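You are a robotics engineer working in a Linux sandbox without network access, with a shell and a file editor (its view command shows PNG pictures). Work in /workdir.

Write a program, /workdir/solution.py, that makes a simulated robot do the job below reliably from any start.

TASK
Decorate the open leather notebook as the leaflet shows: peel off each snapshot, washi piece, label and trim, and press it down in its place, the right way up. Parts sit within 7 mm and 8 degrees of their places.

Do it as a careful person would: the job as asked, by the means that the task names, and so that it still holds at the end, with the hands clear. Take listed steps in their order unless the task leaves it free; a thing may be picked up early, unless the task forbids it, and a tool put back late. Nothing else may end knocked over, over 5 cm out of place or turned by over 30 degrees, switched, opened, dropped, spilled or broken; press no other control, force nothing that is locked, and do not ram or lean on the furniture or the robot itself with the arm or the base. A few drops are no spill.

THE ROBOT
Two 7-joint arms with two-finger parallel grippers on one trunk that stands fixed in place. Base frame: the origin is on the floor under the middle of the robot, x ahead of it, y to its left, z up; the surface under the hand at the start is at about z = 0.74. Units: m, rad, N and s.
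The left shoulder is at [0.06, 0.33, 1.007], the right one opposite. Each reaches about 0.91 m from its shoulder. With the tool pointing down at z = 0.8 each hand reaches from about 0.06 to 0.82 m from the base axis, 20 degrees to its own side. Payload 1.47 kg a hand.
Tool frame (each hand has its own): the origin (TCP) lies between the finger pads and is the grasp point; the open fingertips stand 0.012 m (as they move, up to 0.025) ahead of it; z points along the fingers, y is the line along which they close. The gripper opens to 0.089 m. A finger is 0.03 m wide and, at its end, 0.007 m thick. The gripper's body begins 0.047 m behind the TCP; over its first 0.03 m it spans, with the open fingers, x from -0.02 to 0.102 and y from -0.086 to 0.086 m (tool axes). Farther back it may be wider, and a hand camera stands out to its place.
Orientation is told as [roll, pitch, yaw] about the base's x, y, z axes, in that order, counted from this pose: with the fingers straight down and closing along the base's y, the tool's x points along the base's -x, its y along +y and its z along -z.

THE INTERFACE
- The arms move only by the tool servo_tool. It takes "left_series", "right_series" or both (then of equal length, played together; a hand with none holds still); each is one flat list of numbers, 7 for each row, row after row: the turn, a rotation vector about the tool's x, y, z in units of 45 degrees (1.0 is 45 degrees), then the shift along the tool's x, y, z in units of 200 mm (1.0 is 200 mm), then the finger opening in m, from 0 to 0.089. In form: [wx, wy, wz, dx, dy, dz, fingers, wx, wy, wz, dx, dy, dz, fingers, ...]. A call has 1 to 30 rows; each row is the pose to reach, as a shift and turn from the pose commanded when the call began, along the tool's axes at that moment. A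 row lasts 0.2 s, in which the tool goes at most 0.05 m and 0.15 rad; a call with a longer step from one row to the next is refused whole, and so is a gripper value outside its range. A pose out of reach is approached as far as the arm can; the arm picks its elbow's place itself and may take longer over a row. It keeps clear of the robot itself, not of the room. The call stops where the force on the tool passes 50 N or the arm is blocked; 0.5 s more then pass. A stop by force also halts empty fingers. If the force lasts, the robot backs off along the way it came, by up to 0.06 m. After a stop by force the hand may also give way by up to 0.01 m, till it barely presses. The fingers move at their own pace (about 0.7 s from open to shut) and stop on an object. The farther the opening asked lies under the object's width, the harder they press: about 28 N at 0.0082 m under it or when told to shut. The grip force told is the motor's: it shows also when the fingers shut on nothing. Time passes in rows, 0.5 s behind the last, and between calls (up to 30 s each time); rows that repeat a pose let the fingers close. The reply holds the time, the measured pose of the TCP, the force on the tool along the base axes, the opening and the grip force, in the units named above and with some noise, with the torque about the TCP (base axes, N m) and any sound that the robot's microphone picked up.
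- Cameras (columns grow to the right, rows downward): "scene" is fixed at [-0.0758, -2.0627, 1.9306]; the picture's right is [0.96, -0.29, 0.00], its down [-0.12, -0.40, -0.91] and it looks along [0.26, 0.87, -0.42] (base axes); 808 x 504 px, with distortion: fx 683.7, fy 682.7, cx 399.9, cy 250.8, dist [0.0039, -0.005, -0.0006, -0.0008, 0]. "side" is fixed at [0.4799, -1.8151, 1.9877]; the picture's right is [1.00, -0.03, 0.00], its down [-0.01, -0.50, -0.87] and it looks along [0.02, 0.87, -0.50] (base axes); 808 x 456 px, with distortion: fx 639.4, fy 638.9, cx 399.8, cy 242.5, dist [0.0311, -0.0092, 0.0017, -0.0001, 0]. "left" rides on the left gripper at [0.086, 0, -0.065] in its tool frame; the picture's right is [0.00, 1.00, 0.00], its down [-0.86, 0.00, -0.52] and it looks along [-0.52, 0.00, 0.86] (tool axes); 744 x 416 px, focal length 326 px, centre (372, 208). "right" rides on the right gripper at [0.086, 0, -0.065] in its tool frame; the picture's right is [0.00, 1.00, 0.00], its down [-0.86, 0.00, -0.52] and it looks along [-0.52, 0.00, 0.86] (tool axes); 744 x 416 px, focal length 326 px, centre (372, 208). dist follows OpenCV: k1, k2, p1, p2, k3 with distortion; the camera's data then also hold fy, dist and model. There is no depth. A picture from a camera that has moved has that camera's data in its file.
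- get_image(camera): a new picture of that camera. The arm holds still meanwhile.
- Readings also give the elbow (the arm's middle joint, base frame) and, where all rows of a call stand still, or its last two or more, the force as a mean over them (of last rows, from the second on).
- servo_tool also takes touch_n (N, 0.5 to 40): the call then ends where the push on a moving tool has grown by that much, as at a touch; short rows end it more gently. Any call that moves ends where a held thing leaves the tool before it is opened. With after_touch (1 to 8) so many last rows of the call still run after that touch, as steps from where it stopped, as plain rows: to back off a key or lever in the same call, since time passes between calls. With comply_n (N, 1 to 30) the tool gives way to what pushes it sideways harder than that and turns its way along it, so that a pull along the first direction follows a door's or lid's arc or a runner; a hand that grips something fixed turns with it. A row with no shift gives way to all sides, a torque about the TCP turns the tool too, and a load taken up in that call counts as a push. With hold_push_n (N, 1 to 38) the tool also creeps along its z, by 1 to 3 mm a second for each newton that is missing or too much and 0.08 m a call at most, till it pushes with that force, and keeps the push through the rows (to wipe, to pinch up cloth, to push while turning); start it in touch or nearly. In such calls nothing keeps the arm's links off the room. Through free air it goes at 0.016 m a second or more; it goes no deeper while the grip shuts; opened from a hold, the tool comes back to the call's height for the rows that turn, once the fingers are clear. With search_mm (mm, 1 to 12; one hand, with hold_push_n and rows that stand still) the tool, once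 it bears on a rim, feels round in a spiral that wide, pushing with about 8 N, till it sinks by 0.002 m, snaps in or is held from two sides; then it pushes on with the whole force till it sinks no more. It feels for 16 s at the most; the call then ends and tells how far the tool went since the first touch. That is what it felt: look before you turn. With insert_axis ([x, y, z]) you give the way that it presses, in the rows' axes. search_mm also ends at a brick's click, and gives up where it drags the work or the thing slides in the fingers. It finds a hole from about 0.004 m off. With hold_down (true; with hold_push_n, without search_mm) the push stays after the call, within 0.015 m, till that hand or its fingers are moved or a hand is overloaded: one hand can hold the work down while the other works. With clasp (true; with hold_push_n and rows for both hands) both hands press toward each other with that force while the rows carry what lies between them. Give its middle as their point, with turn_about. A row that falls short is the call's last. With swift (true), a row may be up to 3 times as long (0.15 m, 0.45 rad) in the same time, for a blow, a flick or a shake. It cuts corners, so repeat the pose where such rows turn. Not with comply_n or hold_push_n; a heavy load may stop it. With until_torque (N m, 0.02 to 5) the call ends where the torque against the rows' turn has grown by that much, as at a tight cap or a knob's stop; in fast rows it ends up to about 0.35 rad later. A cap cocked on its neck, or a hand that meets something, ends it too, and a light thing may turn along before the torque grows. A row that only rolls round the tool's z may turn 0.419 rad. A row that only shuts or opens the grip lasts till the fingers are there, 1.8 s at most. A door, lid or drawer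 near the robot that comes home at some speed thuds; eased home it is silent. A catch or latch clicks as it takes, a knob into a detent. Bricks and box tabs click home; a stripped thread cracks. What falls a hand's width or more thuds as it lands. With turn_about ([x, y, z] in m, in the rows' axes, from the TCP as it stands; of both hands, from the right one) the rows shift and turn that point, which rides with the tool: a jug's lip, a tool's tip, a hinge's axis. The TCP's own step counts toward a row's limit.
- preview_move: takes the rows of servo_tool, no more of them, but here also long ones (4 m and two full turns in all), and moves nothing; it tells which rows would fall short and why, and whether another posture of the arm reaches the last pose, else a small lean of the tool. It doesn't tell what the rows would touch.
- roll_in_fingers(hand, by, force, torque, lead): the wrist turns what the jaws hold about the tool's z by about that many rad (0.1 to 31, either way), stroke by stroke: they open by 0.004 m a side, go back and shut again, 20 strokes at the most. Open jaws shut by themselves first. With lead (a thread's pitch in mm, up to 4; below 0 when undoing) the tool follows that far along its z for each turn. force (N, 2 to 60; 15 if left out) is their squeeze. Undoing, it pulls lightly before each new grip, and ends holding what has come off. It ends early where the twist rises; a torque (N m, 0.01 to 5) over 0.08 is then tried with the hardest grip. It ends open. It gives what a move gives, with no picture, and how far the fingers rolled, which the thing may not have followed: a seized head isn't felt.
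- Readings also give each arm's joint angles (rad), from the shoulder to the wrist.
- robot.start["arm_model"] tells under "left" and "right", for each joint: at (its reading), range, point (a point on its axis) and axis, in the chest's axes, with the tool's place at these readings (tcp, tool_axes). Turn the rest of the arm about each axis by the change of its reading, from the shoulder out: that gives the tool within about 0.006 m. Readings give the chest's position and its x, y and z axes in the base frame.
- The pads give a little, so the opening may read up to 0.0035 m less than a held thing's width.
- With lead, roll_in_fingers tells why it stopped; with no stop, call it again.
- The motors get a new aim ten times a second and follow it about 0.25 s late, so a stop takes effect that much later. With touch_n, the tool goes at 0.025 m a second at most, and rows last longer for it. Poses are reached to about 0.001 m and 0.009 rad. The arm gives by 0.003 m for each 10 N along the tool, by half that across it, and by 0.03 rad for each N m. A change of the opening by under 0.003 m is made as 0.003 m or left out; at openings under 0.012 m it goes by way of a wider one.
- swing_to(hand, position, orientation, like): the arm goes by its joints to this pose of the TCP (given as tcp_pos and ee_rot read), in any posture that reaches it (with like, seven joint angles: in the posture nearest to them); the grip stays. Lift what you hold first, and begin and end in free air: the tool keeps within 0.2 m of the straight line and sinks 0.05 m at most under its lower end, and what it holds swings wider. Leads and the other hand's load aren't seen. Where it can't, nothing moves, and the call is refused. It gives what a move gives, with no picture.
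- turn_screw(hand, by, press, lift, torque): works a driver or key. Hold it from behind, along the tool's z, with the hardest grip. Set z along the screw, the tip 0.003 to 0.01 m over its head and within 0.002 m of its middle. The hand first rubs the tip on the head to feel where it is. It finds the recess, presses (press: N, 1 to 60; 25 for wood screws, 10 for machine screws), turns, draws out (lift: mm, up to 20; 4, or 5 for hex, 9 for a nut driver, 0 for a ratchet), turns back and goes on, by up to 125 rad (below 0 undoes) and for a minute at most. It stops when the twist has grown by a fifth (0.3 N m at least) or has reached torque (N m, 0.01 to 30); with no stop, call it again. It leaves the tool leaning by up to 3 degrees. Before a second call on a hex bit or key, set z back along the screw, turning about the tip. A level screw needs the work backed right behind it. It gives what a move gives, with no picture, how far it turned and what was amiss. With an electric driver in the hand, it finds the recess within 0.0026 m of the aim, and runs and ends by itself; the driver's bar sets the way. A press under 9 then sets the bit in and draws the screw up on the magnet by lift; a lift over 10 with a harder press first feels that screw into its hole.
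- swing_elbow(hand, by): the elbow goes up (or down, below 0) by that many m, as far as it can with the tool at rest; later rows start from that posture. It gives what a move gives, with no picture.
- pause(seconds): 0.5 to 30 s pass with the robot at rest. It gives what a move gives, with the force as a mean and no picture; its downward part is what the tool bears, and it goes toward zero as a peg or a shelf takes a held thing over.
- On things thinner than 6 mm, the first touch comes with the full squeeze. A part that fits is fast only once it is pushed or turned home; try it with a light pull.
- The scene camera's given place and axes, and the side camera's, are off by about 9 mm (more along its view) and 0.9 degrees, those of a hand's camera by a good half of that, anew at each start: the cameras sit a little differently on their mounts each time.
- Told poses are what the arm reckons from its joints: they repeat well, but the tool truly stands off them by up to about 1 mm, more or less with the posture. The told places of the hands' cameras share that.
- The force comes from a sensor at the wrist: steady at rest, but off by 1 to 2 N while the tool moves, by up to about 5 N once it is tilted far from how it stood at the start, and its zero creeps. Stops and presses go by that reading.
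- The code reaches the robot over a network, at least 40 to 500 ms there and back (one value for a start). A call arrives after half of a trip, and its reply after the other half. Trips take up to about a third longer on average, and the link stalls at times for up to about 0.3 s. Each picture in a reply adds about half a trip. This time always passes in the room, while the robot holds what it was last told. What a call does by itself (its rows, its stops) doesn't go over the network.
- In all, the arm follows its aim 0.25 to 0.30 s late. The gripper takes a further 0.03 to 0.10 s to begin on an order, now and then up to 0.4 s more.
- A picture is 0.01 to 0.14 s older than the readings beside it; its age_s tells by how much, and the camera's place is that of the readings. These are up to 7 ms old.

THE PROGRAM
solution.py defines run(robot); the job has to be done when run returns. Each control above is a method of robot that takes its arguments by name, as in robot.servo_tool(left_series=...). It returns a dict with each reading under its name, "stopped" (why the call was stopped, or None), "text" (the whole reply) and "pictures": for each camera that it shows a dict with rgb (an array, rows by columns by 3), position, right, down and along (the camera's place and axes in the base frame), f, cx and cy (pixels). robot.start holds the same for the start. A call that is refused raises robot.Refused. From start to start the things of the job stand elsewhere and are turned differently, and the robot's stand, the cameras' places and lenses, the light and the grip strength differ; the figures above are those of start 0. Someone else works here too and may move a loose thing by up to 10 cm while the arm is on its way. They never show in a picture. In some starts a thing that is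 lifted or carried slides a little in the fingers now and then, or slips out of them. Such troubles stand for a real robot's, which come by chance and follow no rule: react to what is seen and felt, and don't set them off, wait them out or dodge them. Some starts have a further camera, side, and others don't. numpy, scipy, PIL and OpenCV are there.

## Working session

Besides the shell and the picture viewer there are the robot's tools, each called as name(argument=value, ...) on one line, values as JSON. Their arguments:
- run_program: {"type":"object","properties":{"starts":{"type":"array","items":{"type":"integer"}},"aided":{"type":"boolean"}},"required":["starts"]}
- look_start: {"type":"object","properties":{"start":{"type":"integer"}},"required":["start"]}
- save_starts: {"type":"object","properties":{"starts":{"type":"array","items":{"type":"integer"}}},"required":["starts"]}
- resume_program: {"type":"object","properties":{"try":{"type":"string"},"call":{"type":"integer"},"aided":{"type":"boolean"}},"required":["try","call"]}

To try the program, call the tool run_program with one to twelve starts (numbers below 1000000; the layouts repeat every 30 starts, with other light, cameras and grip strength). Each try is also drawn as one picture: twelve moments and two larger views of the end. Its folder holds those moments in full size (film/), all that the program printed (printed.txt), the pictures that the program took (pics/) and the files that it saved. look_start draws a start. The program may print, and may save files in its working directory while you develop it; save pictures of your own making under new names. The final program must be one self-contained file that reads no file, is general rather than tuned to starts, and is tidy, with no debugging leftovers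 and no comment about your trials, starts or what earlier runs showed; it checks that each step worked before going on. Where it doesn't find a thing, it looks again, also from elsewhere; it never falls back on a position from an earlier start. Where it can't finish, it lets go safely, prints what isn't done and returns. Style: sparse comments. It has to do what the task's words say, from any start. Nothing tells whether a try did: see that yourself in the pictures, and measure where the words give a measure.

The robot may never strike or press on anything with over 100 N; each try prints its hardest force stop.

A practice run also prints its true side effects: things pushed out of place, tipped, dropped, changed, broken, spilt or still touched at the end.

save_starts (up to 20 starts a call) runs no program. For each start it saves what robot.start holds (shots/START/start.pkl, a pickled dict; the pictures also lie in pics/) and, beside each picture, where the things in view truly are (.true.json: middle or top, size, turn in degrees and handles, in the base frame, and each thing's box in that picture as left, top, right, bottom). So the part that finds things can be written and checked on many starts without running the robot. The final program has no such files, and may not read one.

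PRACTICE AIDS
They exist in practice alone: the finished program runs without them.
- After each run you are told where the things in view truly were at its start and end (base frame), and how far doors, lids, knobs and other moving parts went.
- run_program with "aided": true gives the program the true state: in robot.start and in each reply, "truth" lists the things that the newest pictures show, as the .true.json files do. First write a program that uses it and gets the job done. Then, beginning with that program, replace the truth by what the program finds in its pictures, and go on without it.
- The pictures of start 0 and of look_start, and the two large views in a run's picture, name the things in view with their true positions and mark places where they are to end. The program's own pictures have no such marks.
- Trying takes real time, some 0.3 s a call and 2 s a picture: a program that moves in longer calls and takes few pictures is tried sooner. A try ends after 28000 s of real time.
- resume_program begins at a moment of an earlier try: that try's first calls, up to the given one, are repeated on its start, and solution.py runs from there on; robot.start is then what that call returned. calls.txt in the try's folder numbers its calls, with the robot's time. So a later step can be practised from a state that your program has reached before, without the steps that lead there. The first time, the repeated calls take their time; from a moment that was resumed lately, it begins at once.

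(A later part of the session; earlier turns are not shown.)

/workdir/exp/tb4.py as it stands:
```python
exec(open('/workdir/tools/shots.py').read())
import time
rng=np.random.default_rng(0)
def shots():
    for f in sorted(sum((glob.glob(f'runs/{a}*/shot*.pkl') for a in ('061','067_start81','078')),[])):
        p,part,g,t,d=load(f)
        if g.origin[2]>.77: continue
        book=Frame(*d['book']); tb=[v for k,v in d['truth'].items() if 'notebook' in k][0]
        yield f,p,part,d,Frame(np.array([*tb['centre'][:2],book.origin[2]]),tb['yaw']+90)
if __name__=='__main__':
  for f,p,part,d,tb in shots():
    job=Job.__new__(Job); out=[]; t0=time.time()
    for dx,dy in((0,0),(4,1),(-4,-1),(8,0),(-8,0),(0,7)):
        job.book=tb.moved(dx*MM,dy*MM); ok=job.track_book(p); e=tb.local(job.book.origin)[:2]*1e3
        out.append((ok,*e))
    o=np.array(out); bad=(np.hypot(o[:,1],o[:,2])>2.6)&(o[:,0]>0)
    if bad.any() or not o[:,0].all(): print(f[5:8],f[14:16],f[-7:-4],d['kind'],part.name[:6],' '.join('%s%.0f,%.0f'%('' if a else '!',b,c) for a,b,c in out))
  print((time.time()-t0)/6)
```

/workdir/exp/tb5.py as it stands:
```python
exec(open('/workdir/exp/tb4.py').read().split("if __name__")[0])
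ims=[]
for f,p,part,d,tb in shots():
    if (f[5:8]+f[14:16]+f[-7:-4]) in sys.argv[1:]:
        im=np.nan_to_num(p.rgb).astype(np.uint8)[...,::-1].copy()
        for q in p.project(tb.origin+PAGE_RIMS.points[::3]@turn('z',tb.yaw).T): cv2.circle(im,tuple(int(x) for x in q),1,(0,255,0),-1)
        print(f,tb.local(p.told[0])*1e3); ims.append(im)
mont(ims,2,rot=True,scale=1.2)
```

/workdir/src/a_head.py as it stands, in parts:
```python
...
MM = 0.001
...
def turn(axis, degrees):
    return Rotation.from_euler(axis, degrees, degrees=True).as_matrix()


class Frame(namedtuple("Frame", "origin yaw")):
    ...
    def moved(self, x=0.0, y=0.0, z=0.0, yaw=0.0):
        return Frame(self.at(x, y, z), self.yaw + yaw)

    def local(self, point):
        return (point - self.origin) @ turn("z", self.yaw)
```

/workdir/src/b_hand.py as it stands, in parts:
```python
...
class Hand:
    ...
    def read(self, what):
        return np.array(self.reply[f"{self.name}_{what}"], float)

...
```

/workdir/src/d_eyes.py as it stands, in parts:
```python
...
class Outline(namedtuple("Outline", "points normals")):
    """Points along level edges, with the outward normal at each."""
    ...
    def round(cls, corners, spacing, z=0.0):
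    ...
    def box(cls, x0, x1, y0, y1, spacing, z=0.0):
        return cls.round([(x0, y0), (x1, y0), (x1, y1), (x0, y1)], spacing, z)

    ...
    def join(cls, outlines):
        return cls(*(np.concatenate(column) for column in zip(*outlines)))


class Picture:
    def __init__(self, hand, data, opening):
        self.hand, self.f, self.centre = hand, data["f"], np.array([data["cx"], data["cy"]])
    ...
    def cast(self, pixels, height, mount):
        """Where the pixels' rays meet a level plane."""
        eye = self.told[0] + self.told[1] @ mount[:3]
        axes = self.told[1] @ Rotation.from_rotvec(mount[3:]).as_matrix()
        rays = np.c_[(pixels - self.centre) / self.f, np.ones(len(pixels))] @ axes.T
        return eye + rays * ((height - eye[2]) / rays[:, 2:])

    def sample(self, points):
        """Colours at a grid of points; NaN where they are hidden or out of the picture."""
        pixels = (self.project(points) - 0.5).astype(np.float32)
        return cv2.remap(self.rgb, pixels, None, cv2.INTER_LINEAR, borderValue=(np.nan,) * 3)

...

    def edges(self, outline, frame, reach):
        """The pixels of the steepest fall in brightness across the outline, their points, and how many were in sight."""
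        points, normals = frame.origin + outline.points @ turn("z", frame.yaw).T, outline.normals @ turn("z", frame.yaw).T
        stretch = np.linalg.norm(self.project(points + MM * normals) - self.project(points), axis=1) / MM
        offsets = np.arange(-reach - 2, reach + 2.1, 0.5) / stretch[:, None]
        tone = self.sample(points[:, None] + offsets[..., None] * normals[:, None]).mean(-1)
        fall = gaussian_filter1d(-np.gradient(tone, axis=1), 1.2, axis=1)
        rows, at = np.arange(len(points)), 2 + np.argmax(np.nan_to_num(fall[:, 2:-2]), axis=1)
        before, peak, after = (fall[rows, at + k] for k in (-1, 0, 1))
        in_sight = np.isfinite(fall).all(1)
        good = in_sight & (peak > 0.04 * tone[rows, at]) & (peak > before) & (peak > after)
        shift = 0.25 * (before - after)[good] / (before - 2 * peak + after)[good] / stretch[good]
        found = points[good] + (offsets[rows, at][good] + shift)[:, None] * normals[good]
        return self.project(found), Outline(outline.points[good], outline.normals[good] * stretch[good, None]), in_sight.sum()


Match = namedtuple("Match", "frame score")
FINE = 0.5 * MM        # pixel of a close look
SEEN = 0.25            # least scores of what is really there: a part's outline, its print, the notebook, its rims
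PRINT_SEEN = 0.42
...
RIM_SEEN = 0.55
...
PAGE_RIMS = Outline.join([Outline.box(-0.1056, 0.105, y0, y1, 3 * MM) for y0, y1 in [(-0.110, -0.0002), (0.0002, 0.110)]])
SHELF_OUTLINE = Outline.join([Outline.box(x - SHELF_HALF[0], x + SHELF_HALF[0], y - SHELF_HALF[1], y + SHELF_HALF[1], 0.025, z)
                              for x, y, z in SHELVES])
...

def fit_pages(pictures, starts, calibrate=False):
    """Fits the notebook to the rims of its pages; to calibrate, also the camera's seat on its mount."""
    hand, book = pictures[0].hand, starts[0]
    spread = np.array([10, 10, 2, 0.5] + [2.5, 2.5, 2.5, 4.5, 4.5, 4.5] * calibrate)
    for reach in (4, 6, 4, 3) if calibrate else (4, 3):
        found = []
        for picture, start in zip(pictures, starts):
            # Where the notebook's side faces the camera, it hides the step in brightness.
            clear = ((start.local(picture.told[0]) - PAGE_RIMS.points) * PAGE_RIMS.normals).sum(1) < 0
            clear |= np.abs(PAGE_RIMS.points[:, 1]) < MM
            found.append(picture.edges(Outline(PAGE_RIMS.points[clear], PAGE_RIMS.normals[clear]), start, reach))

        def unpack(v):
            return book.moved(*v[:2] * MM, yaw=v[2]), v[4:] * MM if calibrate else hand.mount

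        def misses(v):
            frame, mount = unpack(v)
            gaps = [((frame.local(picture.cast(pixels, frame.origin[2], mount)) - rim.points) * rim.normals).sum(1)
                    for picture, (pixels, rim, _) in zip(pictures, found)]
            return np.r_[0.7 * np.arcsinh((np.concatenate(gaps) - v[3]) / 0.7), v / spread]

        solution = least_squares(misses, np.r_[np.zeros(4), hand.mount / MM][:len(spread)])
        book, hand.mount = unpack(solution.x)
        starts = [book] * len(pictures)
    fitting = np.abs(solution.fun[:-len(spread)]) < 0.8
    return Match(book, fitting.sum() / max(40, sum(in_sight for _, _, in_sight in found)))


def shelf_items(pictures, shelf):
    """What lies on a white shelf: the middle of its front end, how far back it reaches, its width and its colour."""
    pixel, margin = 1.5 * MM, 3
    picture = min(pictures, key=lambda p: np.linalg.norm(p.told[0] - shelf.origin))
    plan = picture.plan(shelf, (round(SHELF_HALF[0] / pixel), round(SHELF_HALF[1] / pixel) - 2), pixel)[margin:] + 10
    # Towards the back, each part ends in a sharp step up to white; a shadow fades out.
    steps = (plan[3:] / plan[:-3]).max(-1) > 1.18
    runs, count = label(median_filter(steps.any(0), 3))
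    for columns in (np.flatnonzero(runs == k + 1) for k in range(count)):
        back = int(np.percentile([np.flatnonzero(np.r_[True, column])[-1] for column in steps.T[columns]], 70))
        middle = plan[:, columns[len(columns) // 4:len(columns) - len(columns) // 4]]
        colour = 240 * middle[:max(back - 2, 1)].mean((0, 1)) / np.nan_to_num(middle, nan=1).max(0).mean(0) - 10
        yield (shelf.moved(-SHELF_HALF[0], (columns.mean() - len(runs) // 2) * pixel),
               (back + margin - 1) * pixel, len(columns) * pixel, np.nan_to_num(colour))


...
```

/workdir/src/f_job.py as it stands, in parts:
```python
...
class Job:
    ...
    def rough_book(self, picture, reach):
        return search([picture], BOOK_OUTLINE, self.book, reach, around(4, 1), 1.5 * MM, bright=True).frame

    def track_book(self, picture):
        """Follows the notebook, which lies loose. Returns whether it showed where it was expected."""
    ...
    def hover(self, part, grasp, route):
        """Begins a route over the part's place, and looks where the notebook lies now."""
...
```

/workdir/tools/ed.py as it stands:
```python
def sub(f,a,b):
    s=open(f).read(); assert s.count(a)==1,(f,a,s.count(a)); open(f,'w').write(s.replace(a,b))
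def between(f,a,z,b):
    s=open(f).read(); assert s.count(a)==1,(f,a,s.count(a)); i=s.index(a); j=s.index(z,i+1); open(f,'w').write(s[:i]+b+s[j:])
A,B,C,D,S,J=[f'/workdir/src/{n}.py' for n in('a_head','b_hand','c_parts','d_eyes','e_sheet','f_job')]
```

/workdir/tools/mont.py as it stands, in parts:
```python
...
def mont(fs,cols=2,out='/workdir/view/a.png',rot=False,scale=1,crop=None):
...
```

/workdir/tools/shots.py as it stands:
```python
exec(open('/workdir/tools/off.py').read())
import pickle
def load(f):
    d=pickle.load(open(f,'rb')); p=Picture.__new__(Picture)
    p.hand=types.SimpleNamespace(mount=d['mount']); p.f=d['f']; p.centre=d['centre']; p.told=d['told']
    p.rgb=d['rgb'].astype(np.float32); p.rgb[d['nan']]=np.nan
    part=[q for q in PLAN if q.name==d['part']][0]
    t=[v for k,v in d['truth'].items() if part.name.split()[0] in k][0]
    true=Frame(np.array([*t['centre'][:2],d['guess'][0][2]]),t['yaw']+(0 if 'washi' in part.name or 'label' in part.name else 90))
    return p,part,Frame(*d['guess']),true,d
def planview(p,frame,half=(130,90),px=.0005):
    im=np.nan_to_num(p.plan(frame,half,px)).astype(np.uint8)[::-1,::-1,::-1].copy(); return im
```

View /workdir/view/a.png

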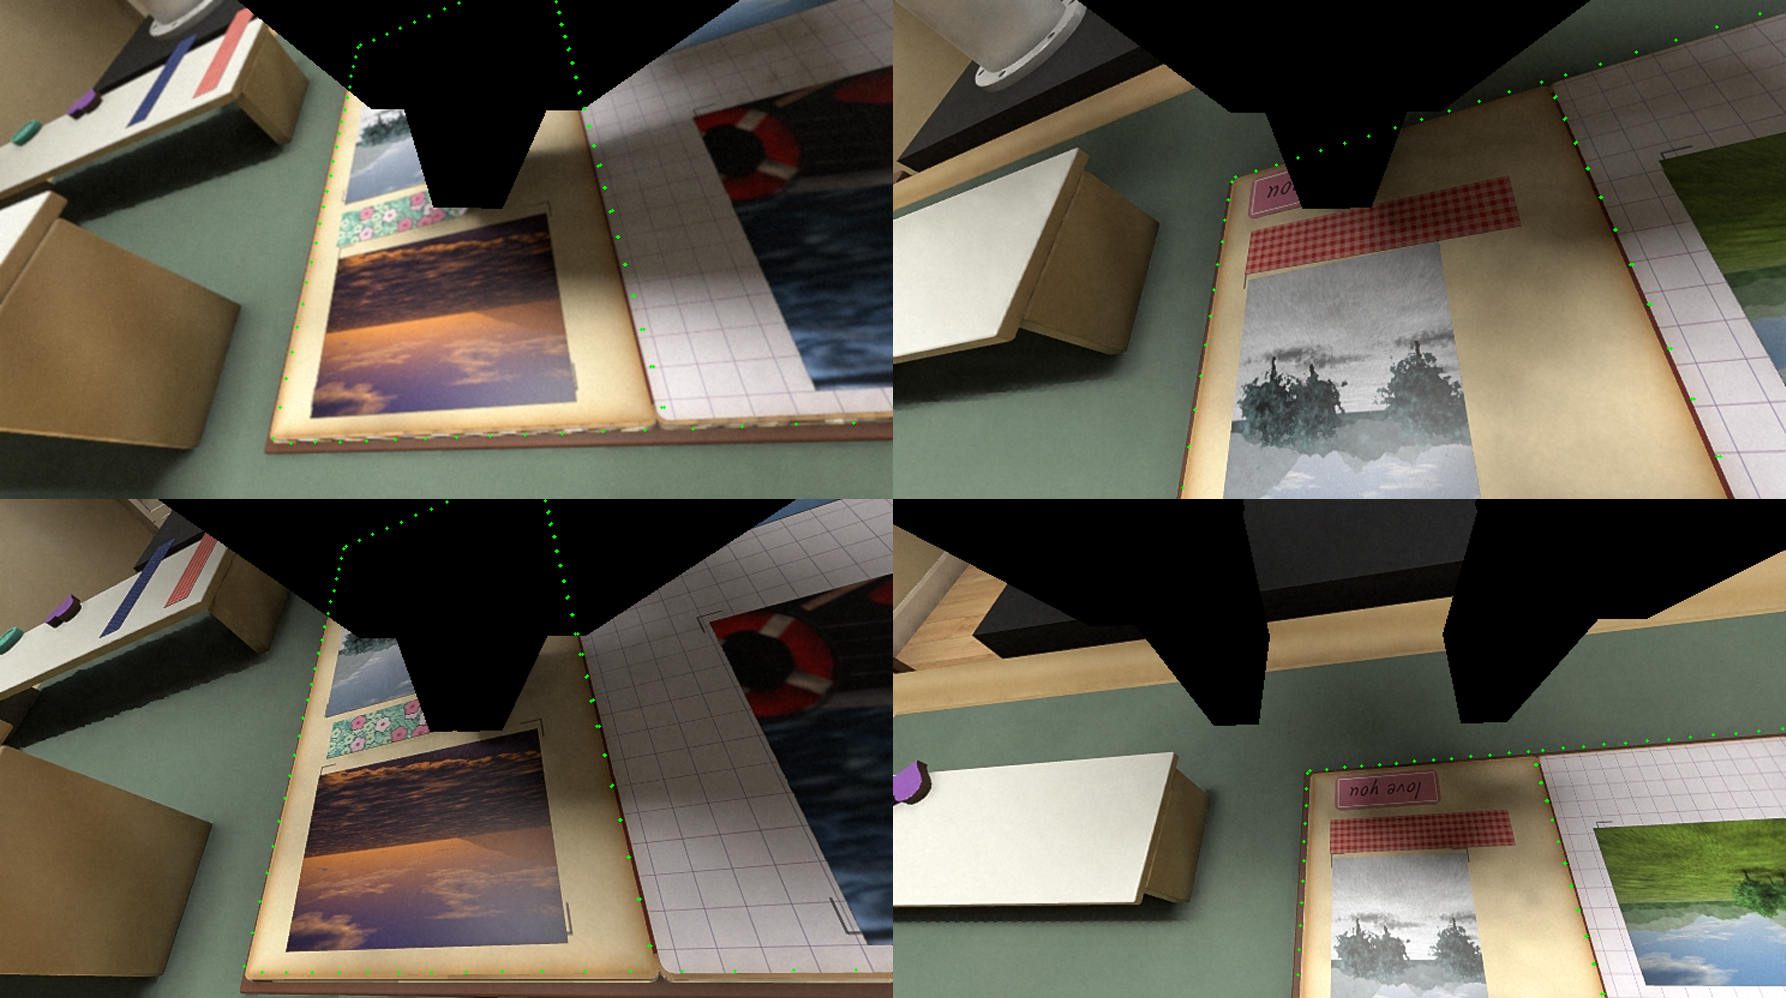

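```bash
cd /workdir && cp -r src old/src_080 && cat > /tmp/e.py <<'E'
exec(open('/workdir/tools/ed.py').read())
between(D,'def fit_pages(','def shelf_items(','''def rims_in_view(picture, book):
    """Where the notebook's side faces the camera, it hides the step in brightness."""
    eye = book.local(picture.told[0])
    clear = ((eye - PAGE_RIMS.points) * PAGE_RIMS.normals).sum(1) < 0.2 * eye[2]
    clear |= np.abs(PAGE_RIMS.points[:, 1]) < MM
    return Outline(PAGE_RIMS.points[clear], PAGE_RIMS.normals[clear])


def fit_pages(pictures, starts, calibrate=False):
    """Fits the notebook to the rims of its pages; to calibrate, also the camera's seat on its mount."""
    hand, book = pictures[0].hand, starts[0]
    spread = np.array([10, 10, 2, 0.5] + [2.5, 2.5, 2.5, 4.5, 4.5, 4.5] * calibrate)
    for reach in (4, 6, 4, 3) if calibrate else (5, 3):
        found = [picture.edges(rims_in_view(picture, start), start, reach) for picture, start in zip(pictures, starts)]

        def unpack(v):
            return book.moved(*v[:2] * MM, yaw=v[2]), v[4:] * MM if calibrate else hand.mount

        def misses(v):
            frame, mount = unpack(v)
            gaps = [((frame.local(picture.cast(pixels, frame.origin[2], mount)) - rim.points) * rim.normals).sum(1)
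                    for picture, (pixels, rim, _) in zip(pictures, found)]
            return np.r_[0.7 * np.arcsinh((np.concatenate(gaps) - v[3]) / 0.7), v / spread]

        solution = least_squares(misses, np.r_[np.zeros(4), hand.mount / MM][:len(spread)])
        book, hand.mount = unpack(solution.x)
        starts = [book] * len(pictures)
    fitting = np.abs(solution.fun[:-len(spread)]) < 0.8
    normals = np.concatenate([rim.normals for _, rim, _ in found])
    return Fit(book, fitting.sum() / max(40, sum(in_sight for _, _, in_sight in found)), (normals[fitting, :2] != 0).sum(0))


''')
sub(D,'Match = namedtuple("Match", "frame score")\n','Match = namedtuple("Match", "frame score")\nFit = namedtuple("Fit", "frame score support")\n')
E
python3 /tmp/e.py; cat > exp/tb6.py <<'E'
exec(open('/workdir/exp/tb4.py').read().split("if __name__")[0])
for f,p,part,d,tb in shots():
    m=fit_pages([p],[tb]); e=tb.local(m.frame.origin)[:2]*1e3
    w=[fit_pages([p],[tb.moved(dx*MM)]) for dx in(-12,-8,-4,4,8,12)]
    w=[x for x in w if np.linalg.norm(x.frame.origin-m.frame.origin)>2*MM]
    b=max(w,key=lambda x:x.support.sum()) if w else None
    if m.support[0]<20 or np.hypot(*e)>2.2 or (b and b.support.sum()>m.support.sum()-15): print(f[5:8],f[14:16],f[-7:-4],d['kind'],part.name[:6],e.round(1),round(m.score,2),m.support,'|',len(w),b and (round(b.score,2),b.support,(tb.local(b.frame.origin)[:2]*1e3).round()))
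E
time python3 exp/tb6.py
```

```text
061 47 024 pin beige  [ 1.2 -2.1] 0.92 [ 49 223] | 3 (np.float64(0.74), array([  0, 224]), array([-8., -2.]))
061 47 026 flat blue w [-1.5 -2.3] 0.98 [51 94] | 5 (np.float64(0.7), array([ 9, 90]), array([-9., -2.]))
061 47 027 pin blue w [ 0.4 -2.4] 0.85 [ 83 164] | 4 (np.float64(0.6), array([ 13, 158]), array([-9., -2.]))
061 47 028 pin blue w [-0.6 -2.2] 0.87 [ 92 164] | 4 (np.float64(0.6), array([ 12, 159]), array([-10.,  -2.]))
067 81 039 pin pink l [2.6 0.6] 0.99 [70 95] | 5 (np.float64(0.66), array([14, 93]), array([6., 1.]))
067 81 056 pin mint b [ 2.3 -0.2] 1.0 [ 74 131] | 5 (np.float64(0.73), array([ 22, 119]), array([12., -0.]))
078 64 015 flat teal w [0.9 0.3] 0.83 [ 31 127] | 6 (np.float64(0.95), array([ 55, 128]), array([4., 0.]))
078 64 016 pin teal w [1.  0.5] 0.91 [ 76 201] | 4 (np.float64(0.88), array([ 66, 200]), array([3., 1.]))
078 64 017 pin teal w [1.  0.7] 0.91 [ 76 201] | 4 (np.float64(0.88), array([ 67, 200]), array([4., 1.]))
078 64 037 flat pink l [0.  0.3] 0.65 [ 0 37] | 6 (np.float64(0.58), array([ 0, 40]), array([-12.,   0.]))
078 64 038 flat pink l [0.  0.5] 0.88 [ 0 51] | 6 (np.float64(0.85), array([ 0, 56]), array([-8.,  0.]))
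078 64 039 pin pink l [-7.9  0.5] 0.89 [ 16 150] | 3 (np.float64(0.84), array([  5, 150]), array([-3.,  0.]))
078 64 040 pin pink l [-8.1  0.5] 0.86 [ 14 143] | 3 (np.float64(0.84), array([  8, 143]), array([-2.,  0.]))
078 64 041 pin pink l [-7.9  0.5] 0.88 [ 17 146] | 4 (np.float64(0.84), array([  7, 145]), array([-3.,  1.]))
078 64 042 pin pink l [-7.5  0.8] 0.86 [ 14 145] | 3 (np.float64(0.84), array([ 17, 142]), array([-16.,   1.]))
078 64 043 pin pink l [-7.2  1.1] 0.88 [ 17 145] | 3 (np.float64(0.84), array([ 15, 143]), array([-16.,   1.]))
078 64 056 pin purple [-0.6  0.1] 0.75 [ 19 196] | 4 (np.float64(0.73), array([ 10, 195]), array([-9.,  0.]))
078 64 058 pin mint b [0.8 0.6] 0.69 [ 23 151] | 3 (np.float64(0.64), array([ 15, 153]), array([-16.,   1.]))
078 64 059 pin mint b [0.8 1.2] 0.68 [ 20 153] | 4 (np.float64(0.68), array([ 19, 156]), array([-8.,  1.]))
078 91 010 flat meadow [ 1.2 -2.2] 0.72 [92 44] | 4 (np.float64(0.32), array([ 0, 62]), array([12., -3.]))
078 91 035 flat pink l [-0.  -0.1] 0.95 [ 0 59] | 6 (np.float64(0.87), array([ 0, 62]), array([-8.,  0.]))
078 91 039 flat yellow [ 2.7 -1. ] 0.6 [53 59] | 5 (np.float64(0.33), array([ 4, 56]), array([ 5., -1.]))
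real	0m23.426s
user	0m23.171s
sys	0m0.306s
```

```bash
cd /workdir && python3 exp/tb5.py 07864039 07864015 07891035 07864059
```

```text
runs/078_start64/shot015.pkl [114.9  -10.7  105.46]
runs/078_start64/shot039.pkl [-179.92  -57.38  175.36]
runs/078_start64/shot059.pkl [-177.6   -23.19  177.56]
runs/078_start91/shot035.pkl [-179.8   -37.3    98.76]
```

View /workdir/view/a.png

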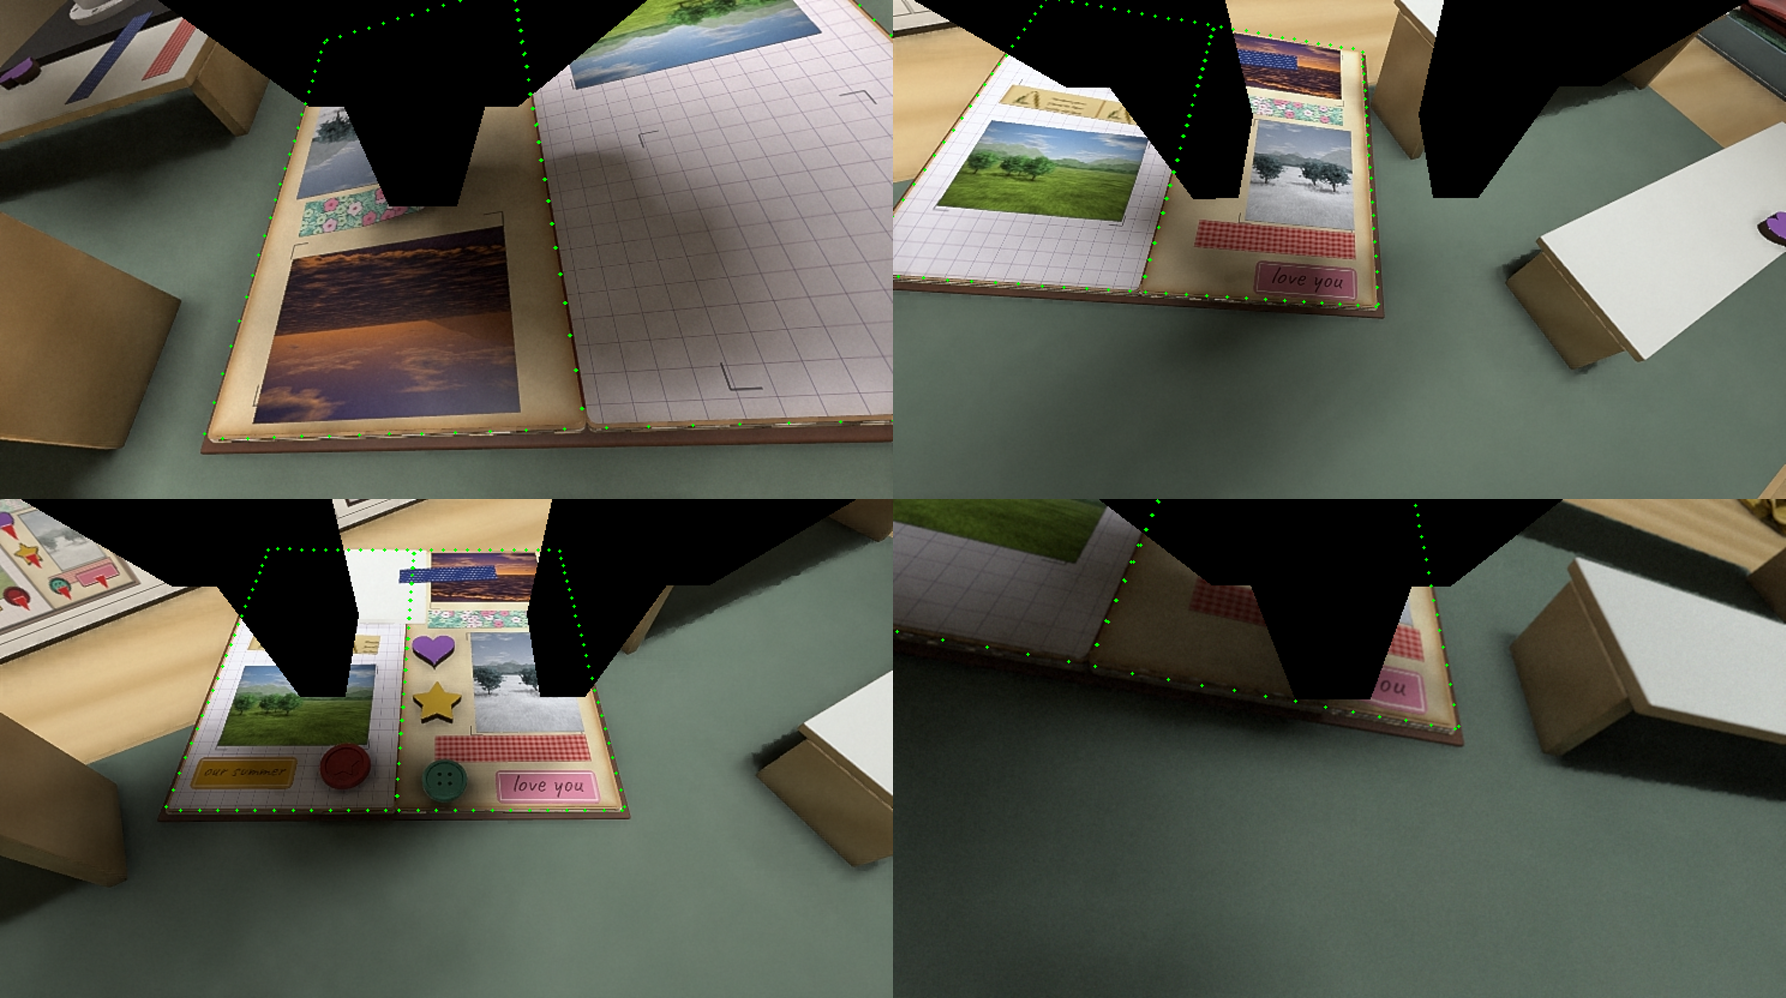

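```bash
cd /workdir && cat > exp/tb7.py <<'E'
exec(open('/workdir/exp/tb4.py').read().split("if __name__")[0])
rows=[]
off=np.arange(-8,20.01,.25)
for f,p,part,d,tb in shots():
    eye=tb.local(p.told[0]+p.told[1]@p.hand.mount[:3])
    for ax,s,e in((0,1,.105),(0,-1,.1056),(1,1,.110),(1,-1,.110)):
        t=(s*eye[ax]-e)/eye[2]
        if t<-.5: continue
        u=np.arange(-.1,.1,.001); P=np.zeros((len(u),len(off),3)); P[...,ax]=s*(e+off*MM); P[...,1-ax]=u[:,None]
        c=p.sample(tb.origin+P@turn('z',tb.yaw).T); ok=np.isfinite(c).all((1,2))
        if ok.sum()<50: continue
        c=c[ok]; c=c/np.maximum(c[:,8:20].mean((1,2)),5)[:,None,None]
        rows.append((ax,s,t,np.median(c,0),f[14:16]))
rows.sort(key=lambda r:(r[0],r[1],r[2]))
ims=[]
for key in((0,1),(0,-1),(1,1),(1,-1)):
    R=[r for r in rows if r[:2]==key]; im=np.zeros((700,len(off)*3+70,3),np.uint8); h=max(1,min(14,700//max(len(R),1)))
    for i,r in enumerate(R[:700//h]):
        im[i*h:(i+1)*h,70:]=np.repeat((r[3]*170).clip(0,255)[:,::-1],3,0)[None]
        if i%max(1,14//h+ (14%h>0))==0: cv2.putText(im,'%.2f %s'%(r[2],r[4]),(0,i*h+11),0,.4,(255,255,255))
    for mm in(0,5,10): im[::4,70+3*int((mm+8)*4)]=(0,255,0)
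    ims.append(im)
mont(ims,4)
E
python3 exp/tb7.py
```

```text
(no output)
```

View /workdir/view/a.png

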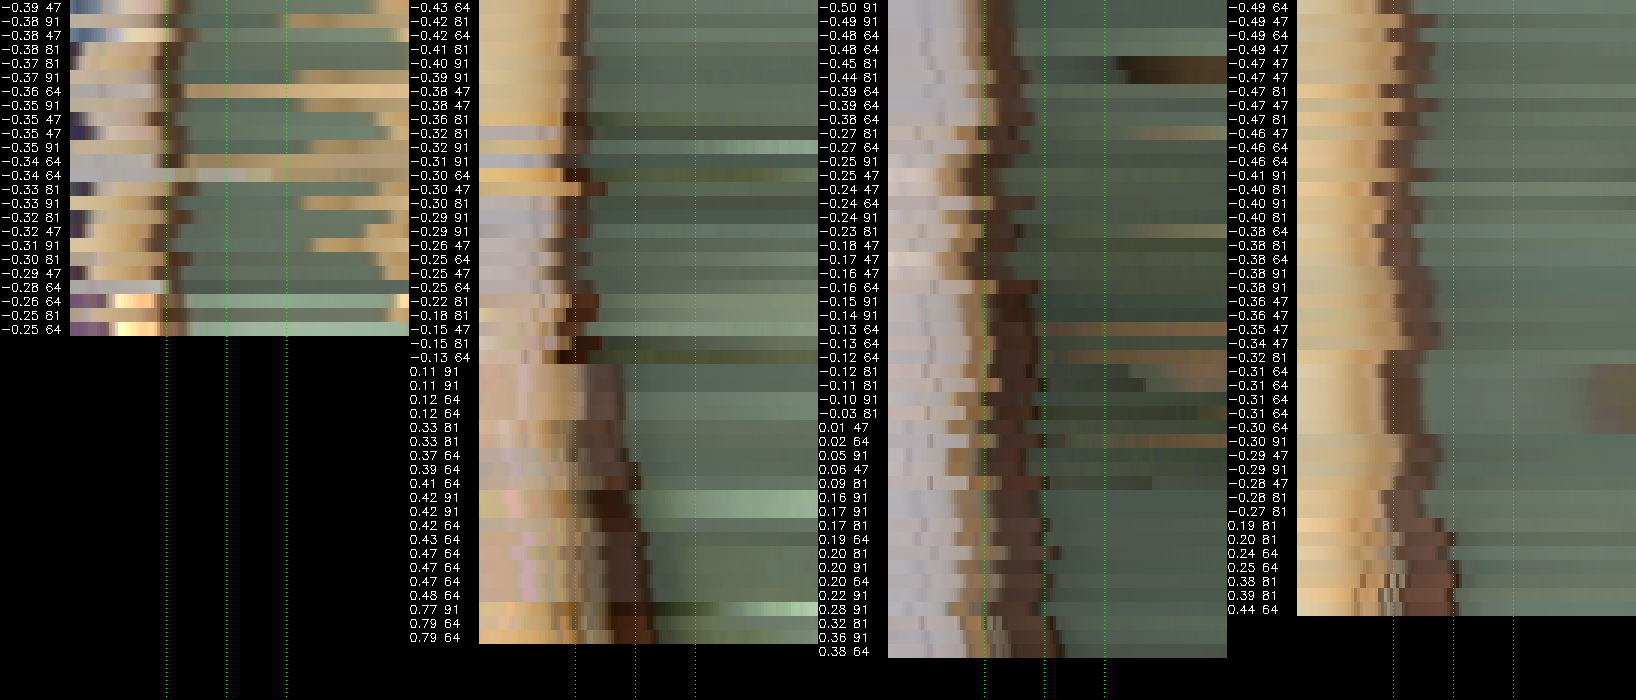

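```bash
cd /workdir && cat > exp/tb8.py <<'E'
exec(open('/workdir/exp/tb4.py').read().split("if __name__")[0])
rows=[]
off=np.arange(-2,10.01,.1)
for f,p,part,d,tb in shots():
    m=fit_pages([p],[tb]); 
    if m.support.min()<45 or m.score<.85: continue
    b=m.frame; eye=b.local(p.told[0]+p.told[1]@p.hand.mount[:3])
    for ax,s,e in((0,1,.105),(0,-1,.1056),(1,1,.110),(1,-1,.110)):
        t=(s*eye[ax]-e)/eye[2]
        if t<-.45: continue
        u=np.arange(-.1,.1,.001); P=np.zeros((len(u),len(off),3)); P[...,ax]=s*(e+off*MM); P[...,1-ax]=u[:,None]
        c=p.sample(b.origin+P@turn('z',b.yaw).T); ok=np.isfinite(c).all((1,2))
        if ok.sum()<40: continue
        c=c[ok]; red=(c[...,0]+10)/(c[...,1]+10); fall=gaussian_filter1d(-np.gradient(red,axis=1),5,axis=1)
        o=off[fall.argmax(1)]; rows.append((ax,s,t,np.median(o),np.mean(abs(o-np.median(o))<.7),np.median(red[:,-5]),np.median(red.max(1))))
rows=np.array(rows)
for key in((0,1),(0,-1),(1,1),(1,-1)):
    R=rows[(rows[:,0]==key[0])&(rows[:,1]==key[1])]; R=R[R[:,4]>.5] if len(R) else R
    k=np.polyfit(R[:,2],R[:,3],1); print(key,len(R),R[:,2].min(),R[:,2].max(),k,'rms',(np.polyval(k,R[:,2])-R[:,3]).std(),R[:,4:].mean(0))
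R=rows[rows[:,2]>0]; print(R[np.argsort(R[:,2])])
E
python3 exp/tb8.py
```

```text
(0, 1) 16 -0.39219285012944766 0.07112796112342566 [5.25 2.72] rms 0.21603846218821232 [1.   0.92 1.35]
(0, -1) 23 -0.4300366905101318 0.3410208640088263 [4.75 3.05] rms 0.4398483951685555 [1.   0.91 1.4 ]
(1, 1) 14 -0.39182936232389914 0.38239560694325075 [5.74 4.57] rms 0.4477220696475148 [0.99 0.94 1.38]
(1, -1) 21 -0.4485245765836877 0.4448014833434854 [4.61 4.27] rms 0.1807869069041527 [1.   0.9  1.35]
[[ 1.    1.    0.03  6.    1.    1.1   1.46]
 [ 0.    1.    0.07  2.9   1.    0.91  1.35]
 [ 0.    1.    0.07  3.    1.    0.91  1.36]
 [ 0.   -1.    0.1   2.4   1.    0.88  1.25]
 [ 0.   -1.    0.1   2.6   1.    0.88  1.25]
 [ 1.    1.    0.18  5.8   1.    0.9   1.32]
 [ 1.    1.    0.19  5.8   1.    0.9   1.32]
 [ 1.   -1.    0.2   4.8   1.    0.92  1.35]
 [ 1.    1.    0.2   5.1   1.    0.88  1.3 ]
 [ 1.    1.    0.22  5.4   1.    0.88  1.31]
 [ 1.   -1.    0.24  5.6   1.    0.89  1.33]
 [ 1.   -1.    0.26  5.5   1.    0.89  1.34]
 [ 0.   -1.    0.34  5.2   1.    0.91  1.32]
 [ 0.   -1.    0.34  5.5   1.    0.91  1.32]
 [ 1.    1.    0.38  6.8   0.99  0.91  1.43]
 [ 1.   -1.    0.44  6.4   0.99  0.89  1.42]]
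```

```bash
cd /workdir && cat > /tmp/e.py <<'E'
exec(open('/workdir/tools/ed.py').read())
between(D,'def rims_in_view(','def fit_pages(','''def find_rims(picture, book, reach):
    """Where the notebook's side faces the camera, it blurs the rim of the pages, but that of the red-brown cover shows."""
    eye = book.local(picture.told[0])
    page, cover = (((eye - rim.points) * rim.normals).sum(1) / eye[2] for rim in (PAGE_RIMS, COVER_RIM))
    clear = (page < 0) | (np.abs(PAGE_RIMS.points[:, 1]) < MM)
    return [picture.edges(PAGE_RIMS.only(clear), book, reach, lambda rgb: rgb.mean(-1)),
            picture.edges(COVER_RIM.only(cover > -0.3), book, reach, lambda rgb: ((rgb[..., 0] + 10) / (rgb[..., 1] + 10)) ** 2)]


''')
sub(D,'''        found = [picture.edges(rims_in_view(picture, start), start, reach) for picture, start in zip(pictures, starts)]
''','''        found = [(picture, *edges) for picture, start in zip(pictures, starts) for edges in find_rims(picture, start, reach)]
''')
sub(D,'''            gaps = [((frame.local(picture.cast(pixels, frame.origin[2], mount)) - rim.points) * rim.normals).sum(1)
                    for picture, (pixels, rim, _) in zip(pictures, found)]
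''','''            gaps = [((frame.local(picture.cast(pixels, frame.origin[2] + rim.points[:, 2:], mount)) - rim.points) * rim.normals).sum(1)
                    for picture, pixels, rim, _ in found]
''')
sub(D,'for _, rim, _ in found])','for _, _, rim, _ in found])')
sub(D,'for _, _, in_sight in found)','for *_, in_sight in found)')
sub(D,'''    def edges(self, outline, frame, reach):
        """The pixels of the steepest fall in brightness across''','''    def edges(self, outline, frame, reach, tone_of):
        """The pixels of the steepest fall in tone across''')
sub(D,"tone = self.sample(points[:, None] + offsets[..., None] * normals[:, None]).mean(-1)","tone = tone_of(self.sample(points[:, None] + offsets[..., None] * normals[:, None]))")
sub(D,'''        return cls(*(np.concatenate(column) for column in zip(*outlines)))
''','''        return cls(*(np.concatenate(column) for column in zip(*outlines)))

    def only(self, chosen):
        return Outline(self.points[chosen], self.normals[chosen])
''')
sub(D,'SHELF_OUTLINE = ','COVER_RIM = Outline.box(-0.1086, 0.1077, -0.1144, 0.1144, 3 * MM, -5 * MM)\nSHELF_OUTLINE = ')
E
python3 /tmp/e.py; time python3 exp/tb6.py
```

```text
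Traceback (most recent call last):
  File "/workdir/exp/tb6.py", line 3, in <module>
    m=fit_pages([p],[tb]); e=tb.local(m.frame.origin)[:2]*1e3
  File "<string>", line 524, in fit_pages
  File "<string>", line 516, in find_rims
  File "<string>", line 376, in edges
  File "<string>", line 365, in sample
cv2.error: OpenCV(4.12.0) /io/opencv/modules/imgproc/src/imgwarp.cpp:1703: error: (-215:Assertion failed) !_map1.empty() in function 'remap'


real	0m0.509s
user	0m0.594s
sys	0m0.076s
```

```bash
cd /workdir && cat > /tmp/e.py <<'E'
exec(open('/workdir/tools/ed.py').read())
sub(D,'''
    def only(self, chosen):
        return Outline(self.points[chosen], self.normals[chosen])
''','')
sub(D,'PAGE_RIMS.only(clear), book','PAGE_RIMS, clear, book')
sub(D,'COVER_RIM.only(cover > -0.3), book','COVER_RIM, cover > -0.3, book')
sub(D,'def edges(self, outline, frame,','def edges(self, outline, clear, frame,')
sub(D,'in_sight = np.isfinite(fall).all(1)','in_sight = clear & np.isfinite(fall).all(1)')
E
python3 /tmp/e.py; time python3 exp/tb6.py
```

```text
061 47 024 pin beige  [ 1.3 -2. ] 0.94 [ 49 271] | 3 (np.float64(0.78), array([  0, 273]), array([-8., -2.]))
061 47 026 flat blue w [-1.5 -2.3] 0.98 [51 94] | 5 (np.float64(0.7), array([ 9, 90]), array([-9., -2.]))
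061 47 027 pin blue w [ 0.4 -2.4] 0.85 [ 83 164] | 4 (np.float64(0.6), array([ 13, 158]), array([-9., -2.]))
061 47 028 pin blue w [-0.6 -2.2] 0.87 [ 92 164] | 4 (np.float64(0.6), array([ 14, 159]), array([-10.,  -2.]))
067 81 039 pin pink l [2.6 0.6] 0.99 [70 95] | 5 (np.float64(0.66), array([14, 93]), array([6., 1.]))
067 81 056 pin mint b [ 2.3 -0.2] 1.0 [ 74 131] | 5 (np.float64(0.73), array([ 22, 119]), array([12., -0.]))
078 64 030 pin blue w [0.3 0.2] 0.98 [ 29 200] | 4 (np.float64(0.74), array([ 23, 198]), array([3., 0.]))
078 64 037 flat pink l [0.4 0.8] 0.85 [53 40] | 6 (np.float64(0.85), array([50, 36]), array([7., 1.]))
078 64 038 flat pink l [-0.1  0.7] 0.94 [51 52] | 6 (np.float64(0.95), array([47, 50]), array([6., 1.]))
078 64 056 pin purple [-0.6  0.1] 0.75 [ 19 196] | 4 (np.float64(0.73), array([ 10, 195]), array([-9.,  0.]))
078 91 018 flat teal w [0.  0.3] 0.9 [  0 121] | 6 (np.float64(0.72), array([  9, 122]), array([-4.,  0.]))
078 91 035 flat pink l [0.4 0.2] 0.89 [41 60] | 6 (np.float64(0.93), array([43, 56]), array([7., 0.]))
078 91 039 flat yellow [ 2.2 -1.4] 0.65 [53 70] | 4 (np.float64(0.4), array([ 0, 77]), array([-4., -1.]))
real	0m24.459s
user	0m24.286s
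sys	0m0.249s
```

```bash
cd /workdir && cat > /tmp/e.py <<'E'
exec(open('/workdir/tools/ed.py').read())
between(J,'    def track_book(','    def hover(','''    def track_book(self, picture):
        """Follows the notebook, which lies loose. Returns whether it showed about where it was expected."""
        fit = fit_pages([picture], [self.book])
        if fit.score < 0.9 or fit.support.min() < 40:
            starts = [self.rough_book(picture, 0.015), *(self.book.moved(x * MM) for x in (-10, -5, 5, 10))]
            rival = max((fit_pages([picture], [start]) for start in starts), key=lambda fit: fit.support.sum())
            if rival.support.sum() > fit.support.sum() + 12:
                fit = rival
        if fit.score >= RIM_SEEN:
            self.book = fit.frame
        return fit.score >= RIM_SEEN

''')
E
python3 /tmp/e.py; time python3 exp/tb4.py | tee /tmp/o.txt | wc -l; head -70 /tmp/o.txt
```

```text
20
061 47 006 flat sunset -1,-1 -1,-1 -1,-1 -1,-1 -1,-1 !0,7
061 47 026 flat blue w -1,-2 -1,-2 -1,-2 -1,-2 -1,-2 -1,-2
061 47 035 flat pink l 1,-1 1,-1 1,-1 1,-1 1,-1 2,3
067 81 002 flat snow s 1,0 1,0 1,0 1,0 1,0 !0,7
067 81 006 flat sunset 0,1 0,1 0,1 0,1 0,1 -0,7
067 81 007 flat sunset -0,1 -0,1 -0,1 -0,1 -0,1 -1,7
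067 81 021 flat teal w -1,0 -1,0 -4,0 -1,0 -1,0 2,0
067 81 039 pin pink l 3,1 3,1 3,1 3,1 3,1 3,1
078 64 015 flat teal w 1,0 1,0 1,0 -3,0 1,0 1,0
078 64 024 flat blue w 1,0 1,0 1,0 1,0 1,0 !0,7
078 64 037 flat pink l 0,1 7,1 0,1 7,1 0,1 0,5
078 64 038 flat pink l -0,1 6,1 -0,1 6,1 -0,1 -0,1
078 64 056 pin purple -1,0 -1,0 -1,0 -1,0 -9,0 -0,0
078 91 018 flat teal w 0,0 4,0 -4,0 8,0 -8,0 -2,0
078 91 022 flat beige  !0,0 !4,1 !-4,-1 !8,-0 !-8,0 !-0,7
078 91 026 flat blue w -1,-0 -1,-0 -1,-0 -1,-0 -1,-0 !0,7
078 91 027 flat blue w -1,-0 -1,-0 -1,-0 -1,-0 -1,-0 !0,7
078 91 035 flat pink l 0,0 0,0 0,0 7,0 0,0 -1,0
078 91 039 flat yellow 2,-1 2,-1 2,-1 2,-1 2,-1 2,-1
0.08877706527709961
real	2m7.709s
user	2m6.142s
sys	0m0.927s
```

```bash
cd /workdir && cat > exp/tb9.py <<'E'
exec(open('/workdir/exp/tb4.py').read().split("if __name__")[0])
ims=[]; sc=[]
for f,p,part,d,tb in shots():
    m=fit_pages([p],[tb]); sc.append(m.score)
    if m.score<.72: print(f[5:8]+f[14:16]+f[-7:-4],d['kind'],part.name,round(m.score,2),m.support)
    if (f[5:8]+f[14:16]+f[-7:-4]) in sys.argv[1:]:
        im=(255*(np.nan_to_num(p.rgb)/255)**.6).astype(np.uint8)[...,::-1].copy()
        for (px,rim,n),c in zip(find_rims(p,m.frame,3),((0,255,0),(0,0,255))):
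            print(len(px),n)
            for q in px: cv2.circle(im,tuple(int(x) for x in q),1,c,-1)
        ims.append(im)
mont(ims,2,rot=True,scale=1.1); print(np.percentile(sc,[1,5,25,50]))
E
python3 exp/tb9.py 07891022 07891039 07891018 07864056
```

```text
06147022 flat beige washi 0.68 [ 32 165]
220 286
0 0
134 135
0 0
07891022 flat beige washi 0.5 [ 30 109]
231 235
44 45
07891039 flat yellow label 0.65 [53 70]
148 152
36 36
[0.67 0.74 0.85 0.94]
```

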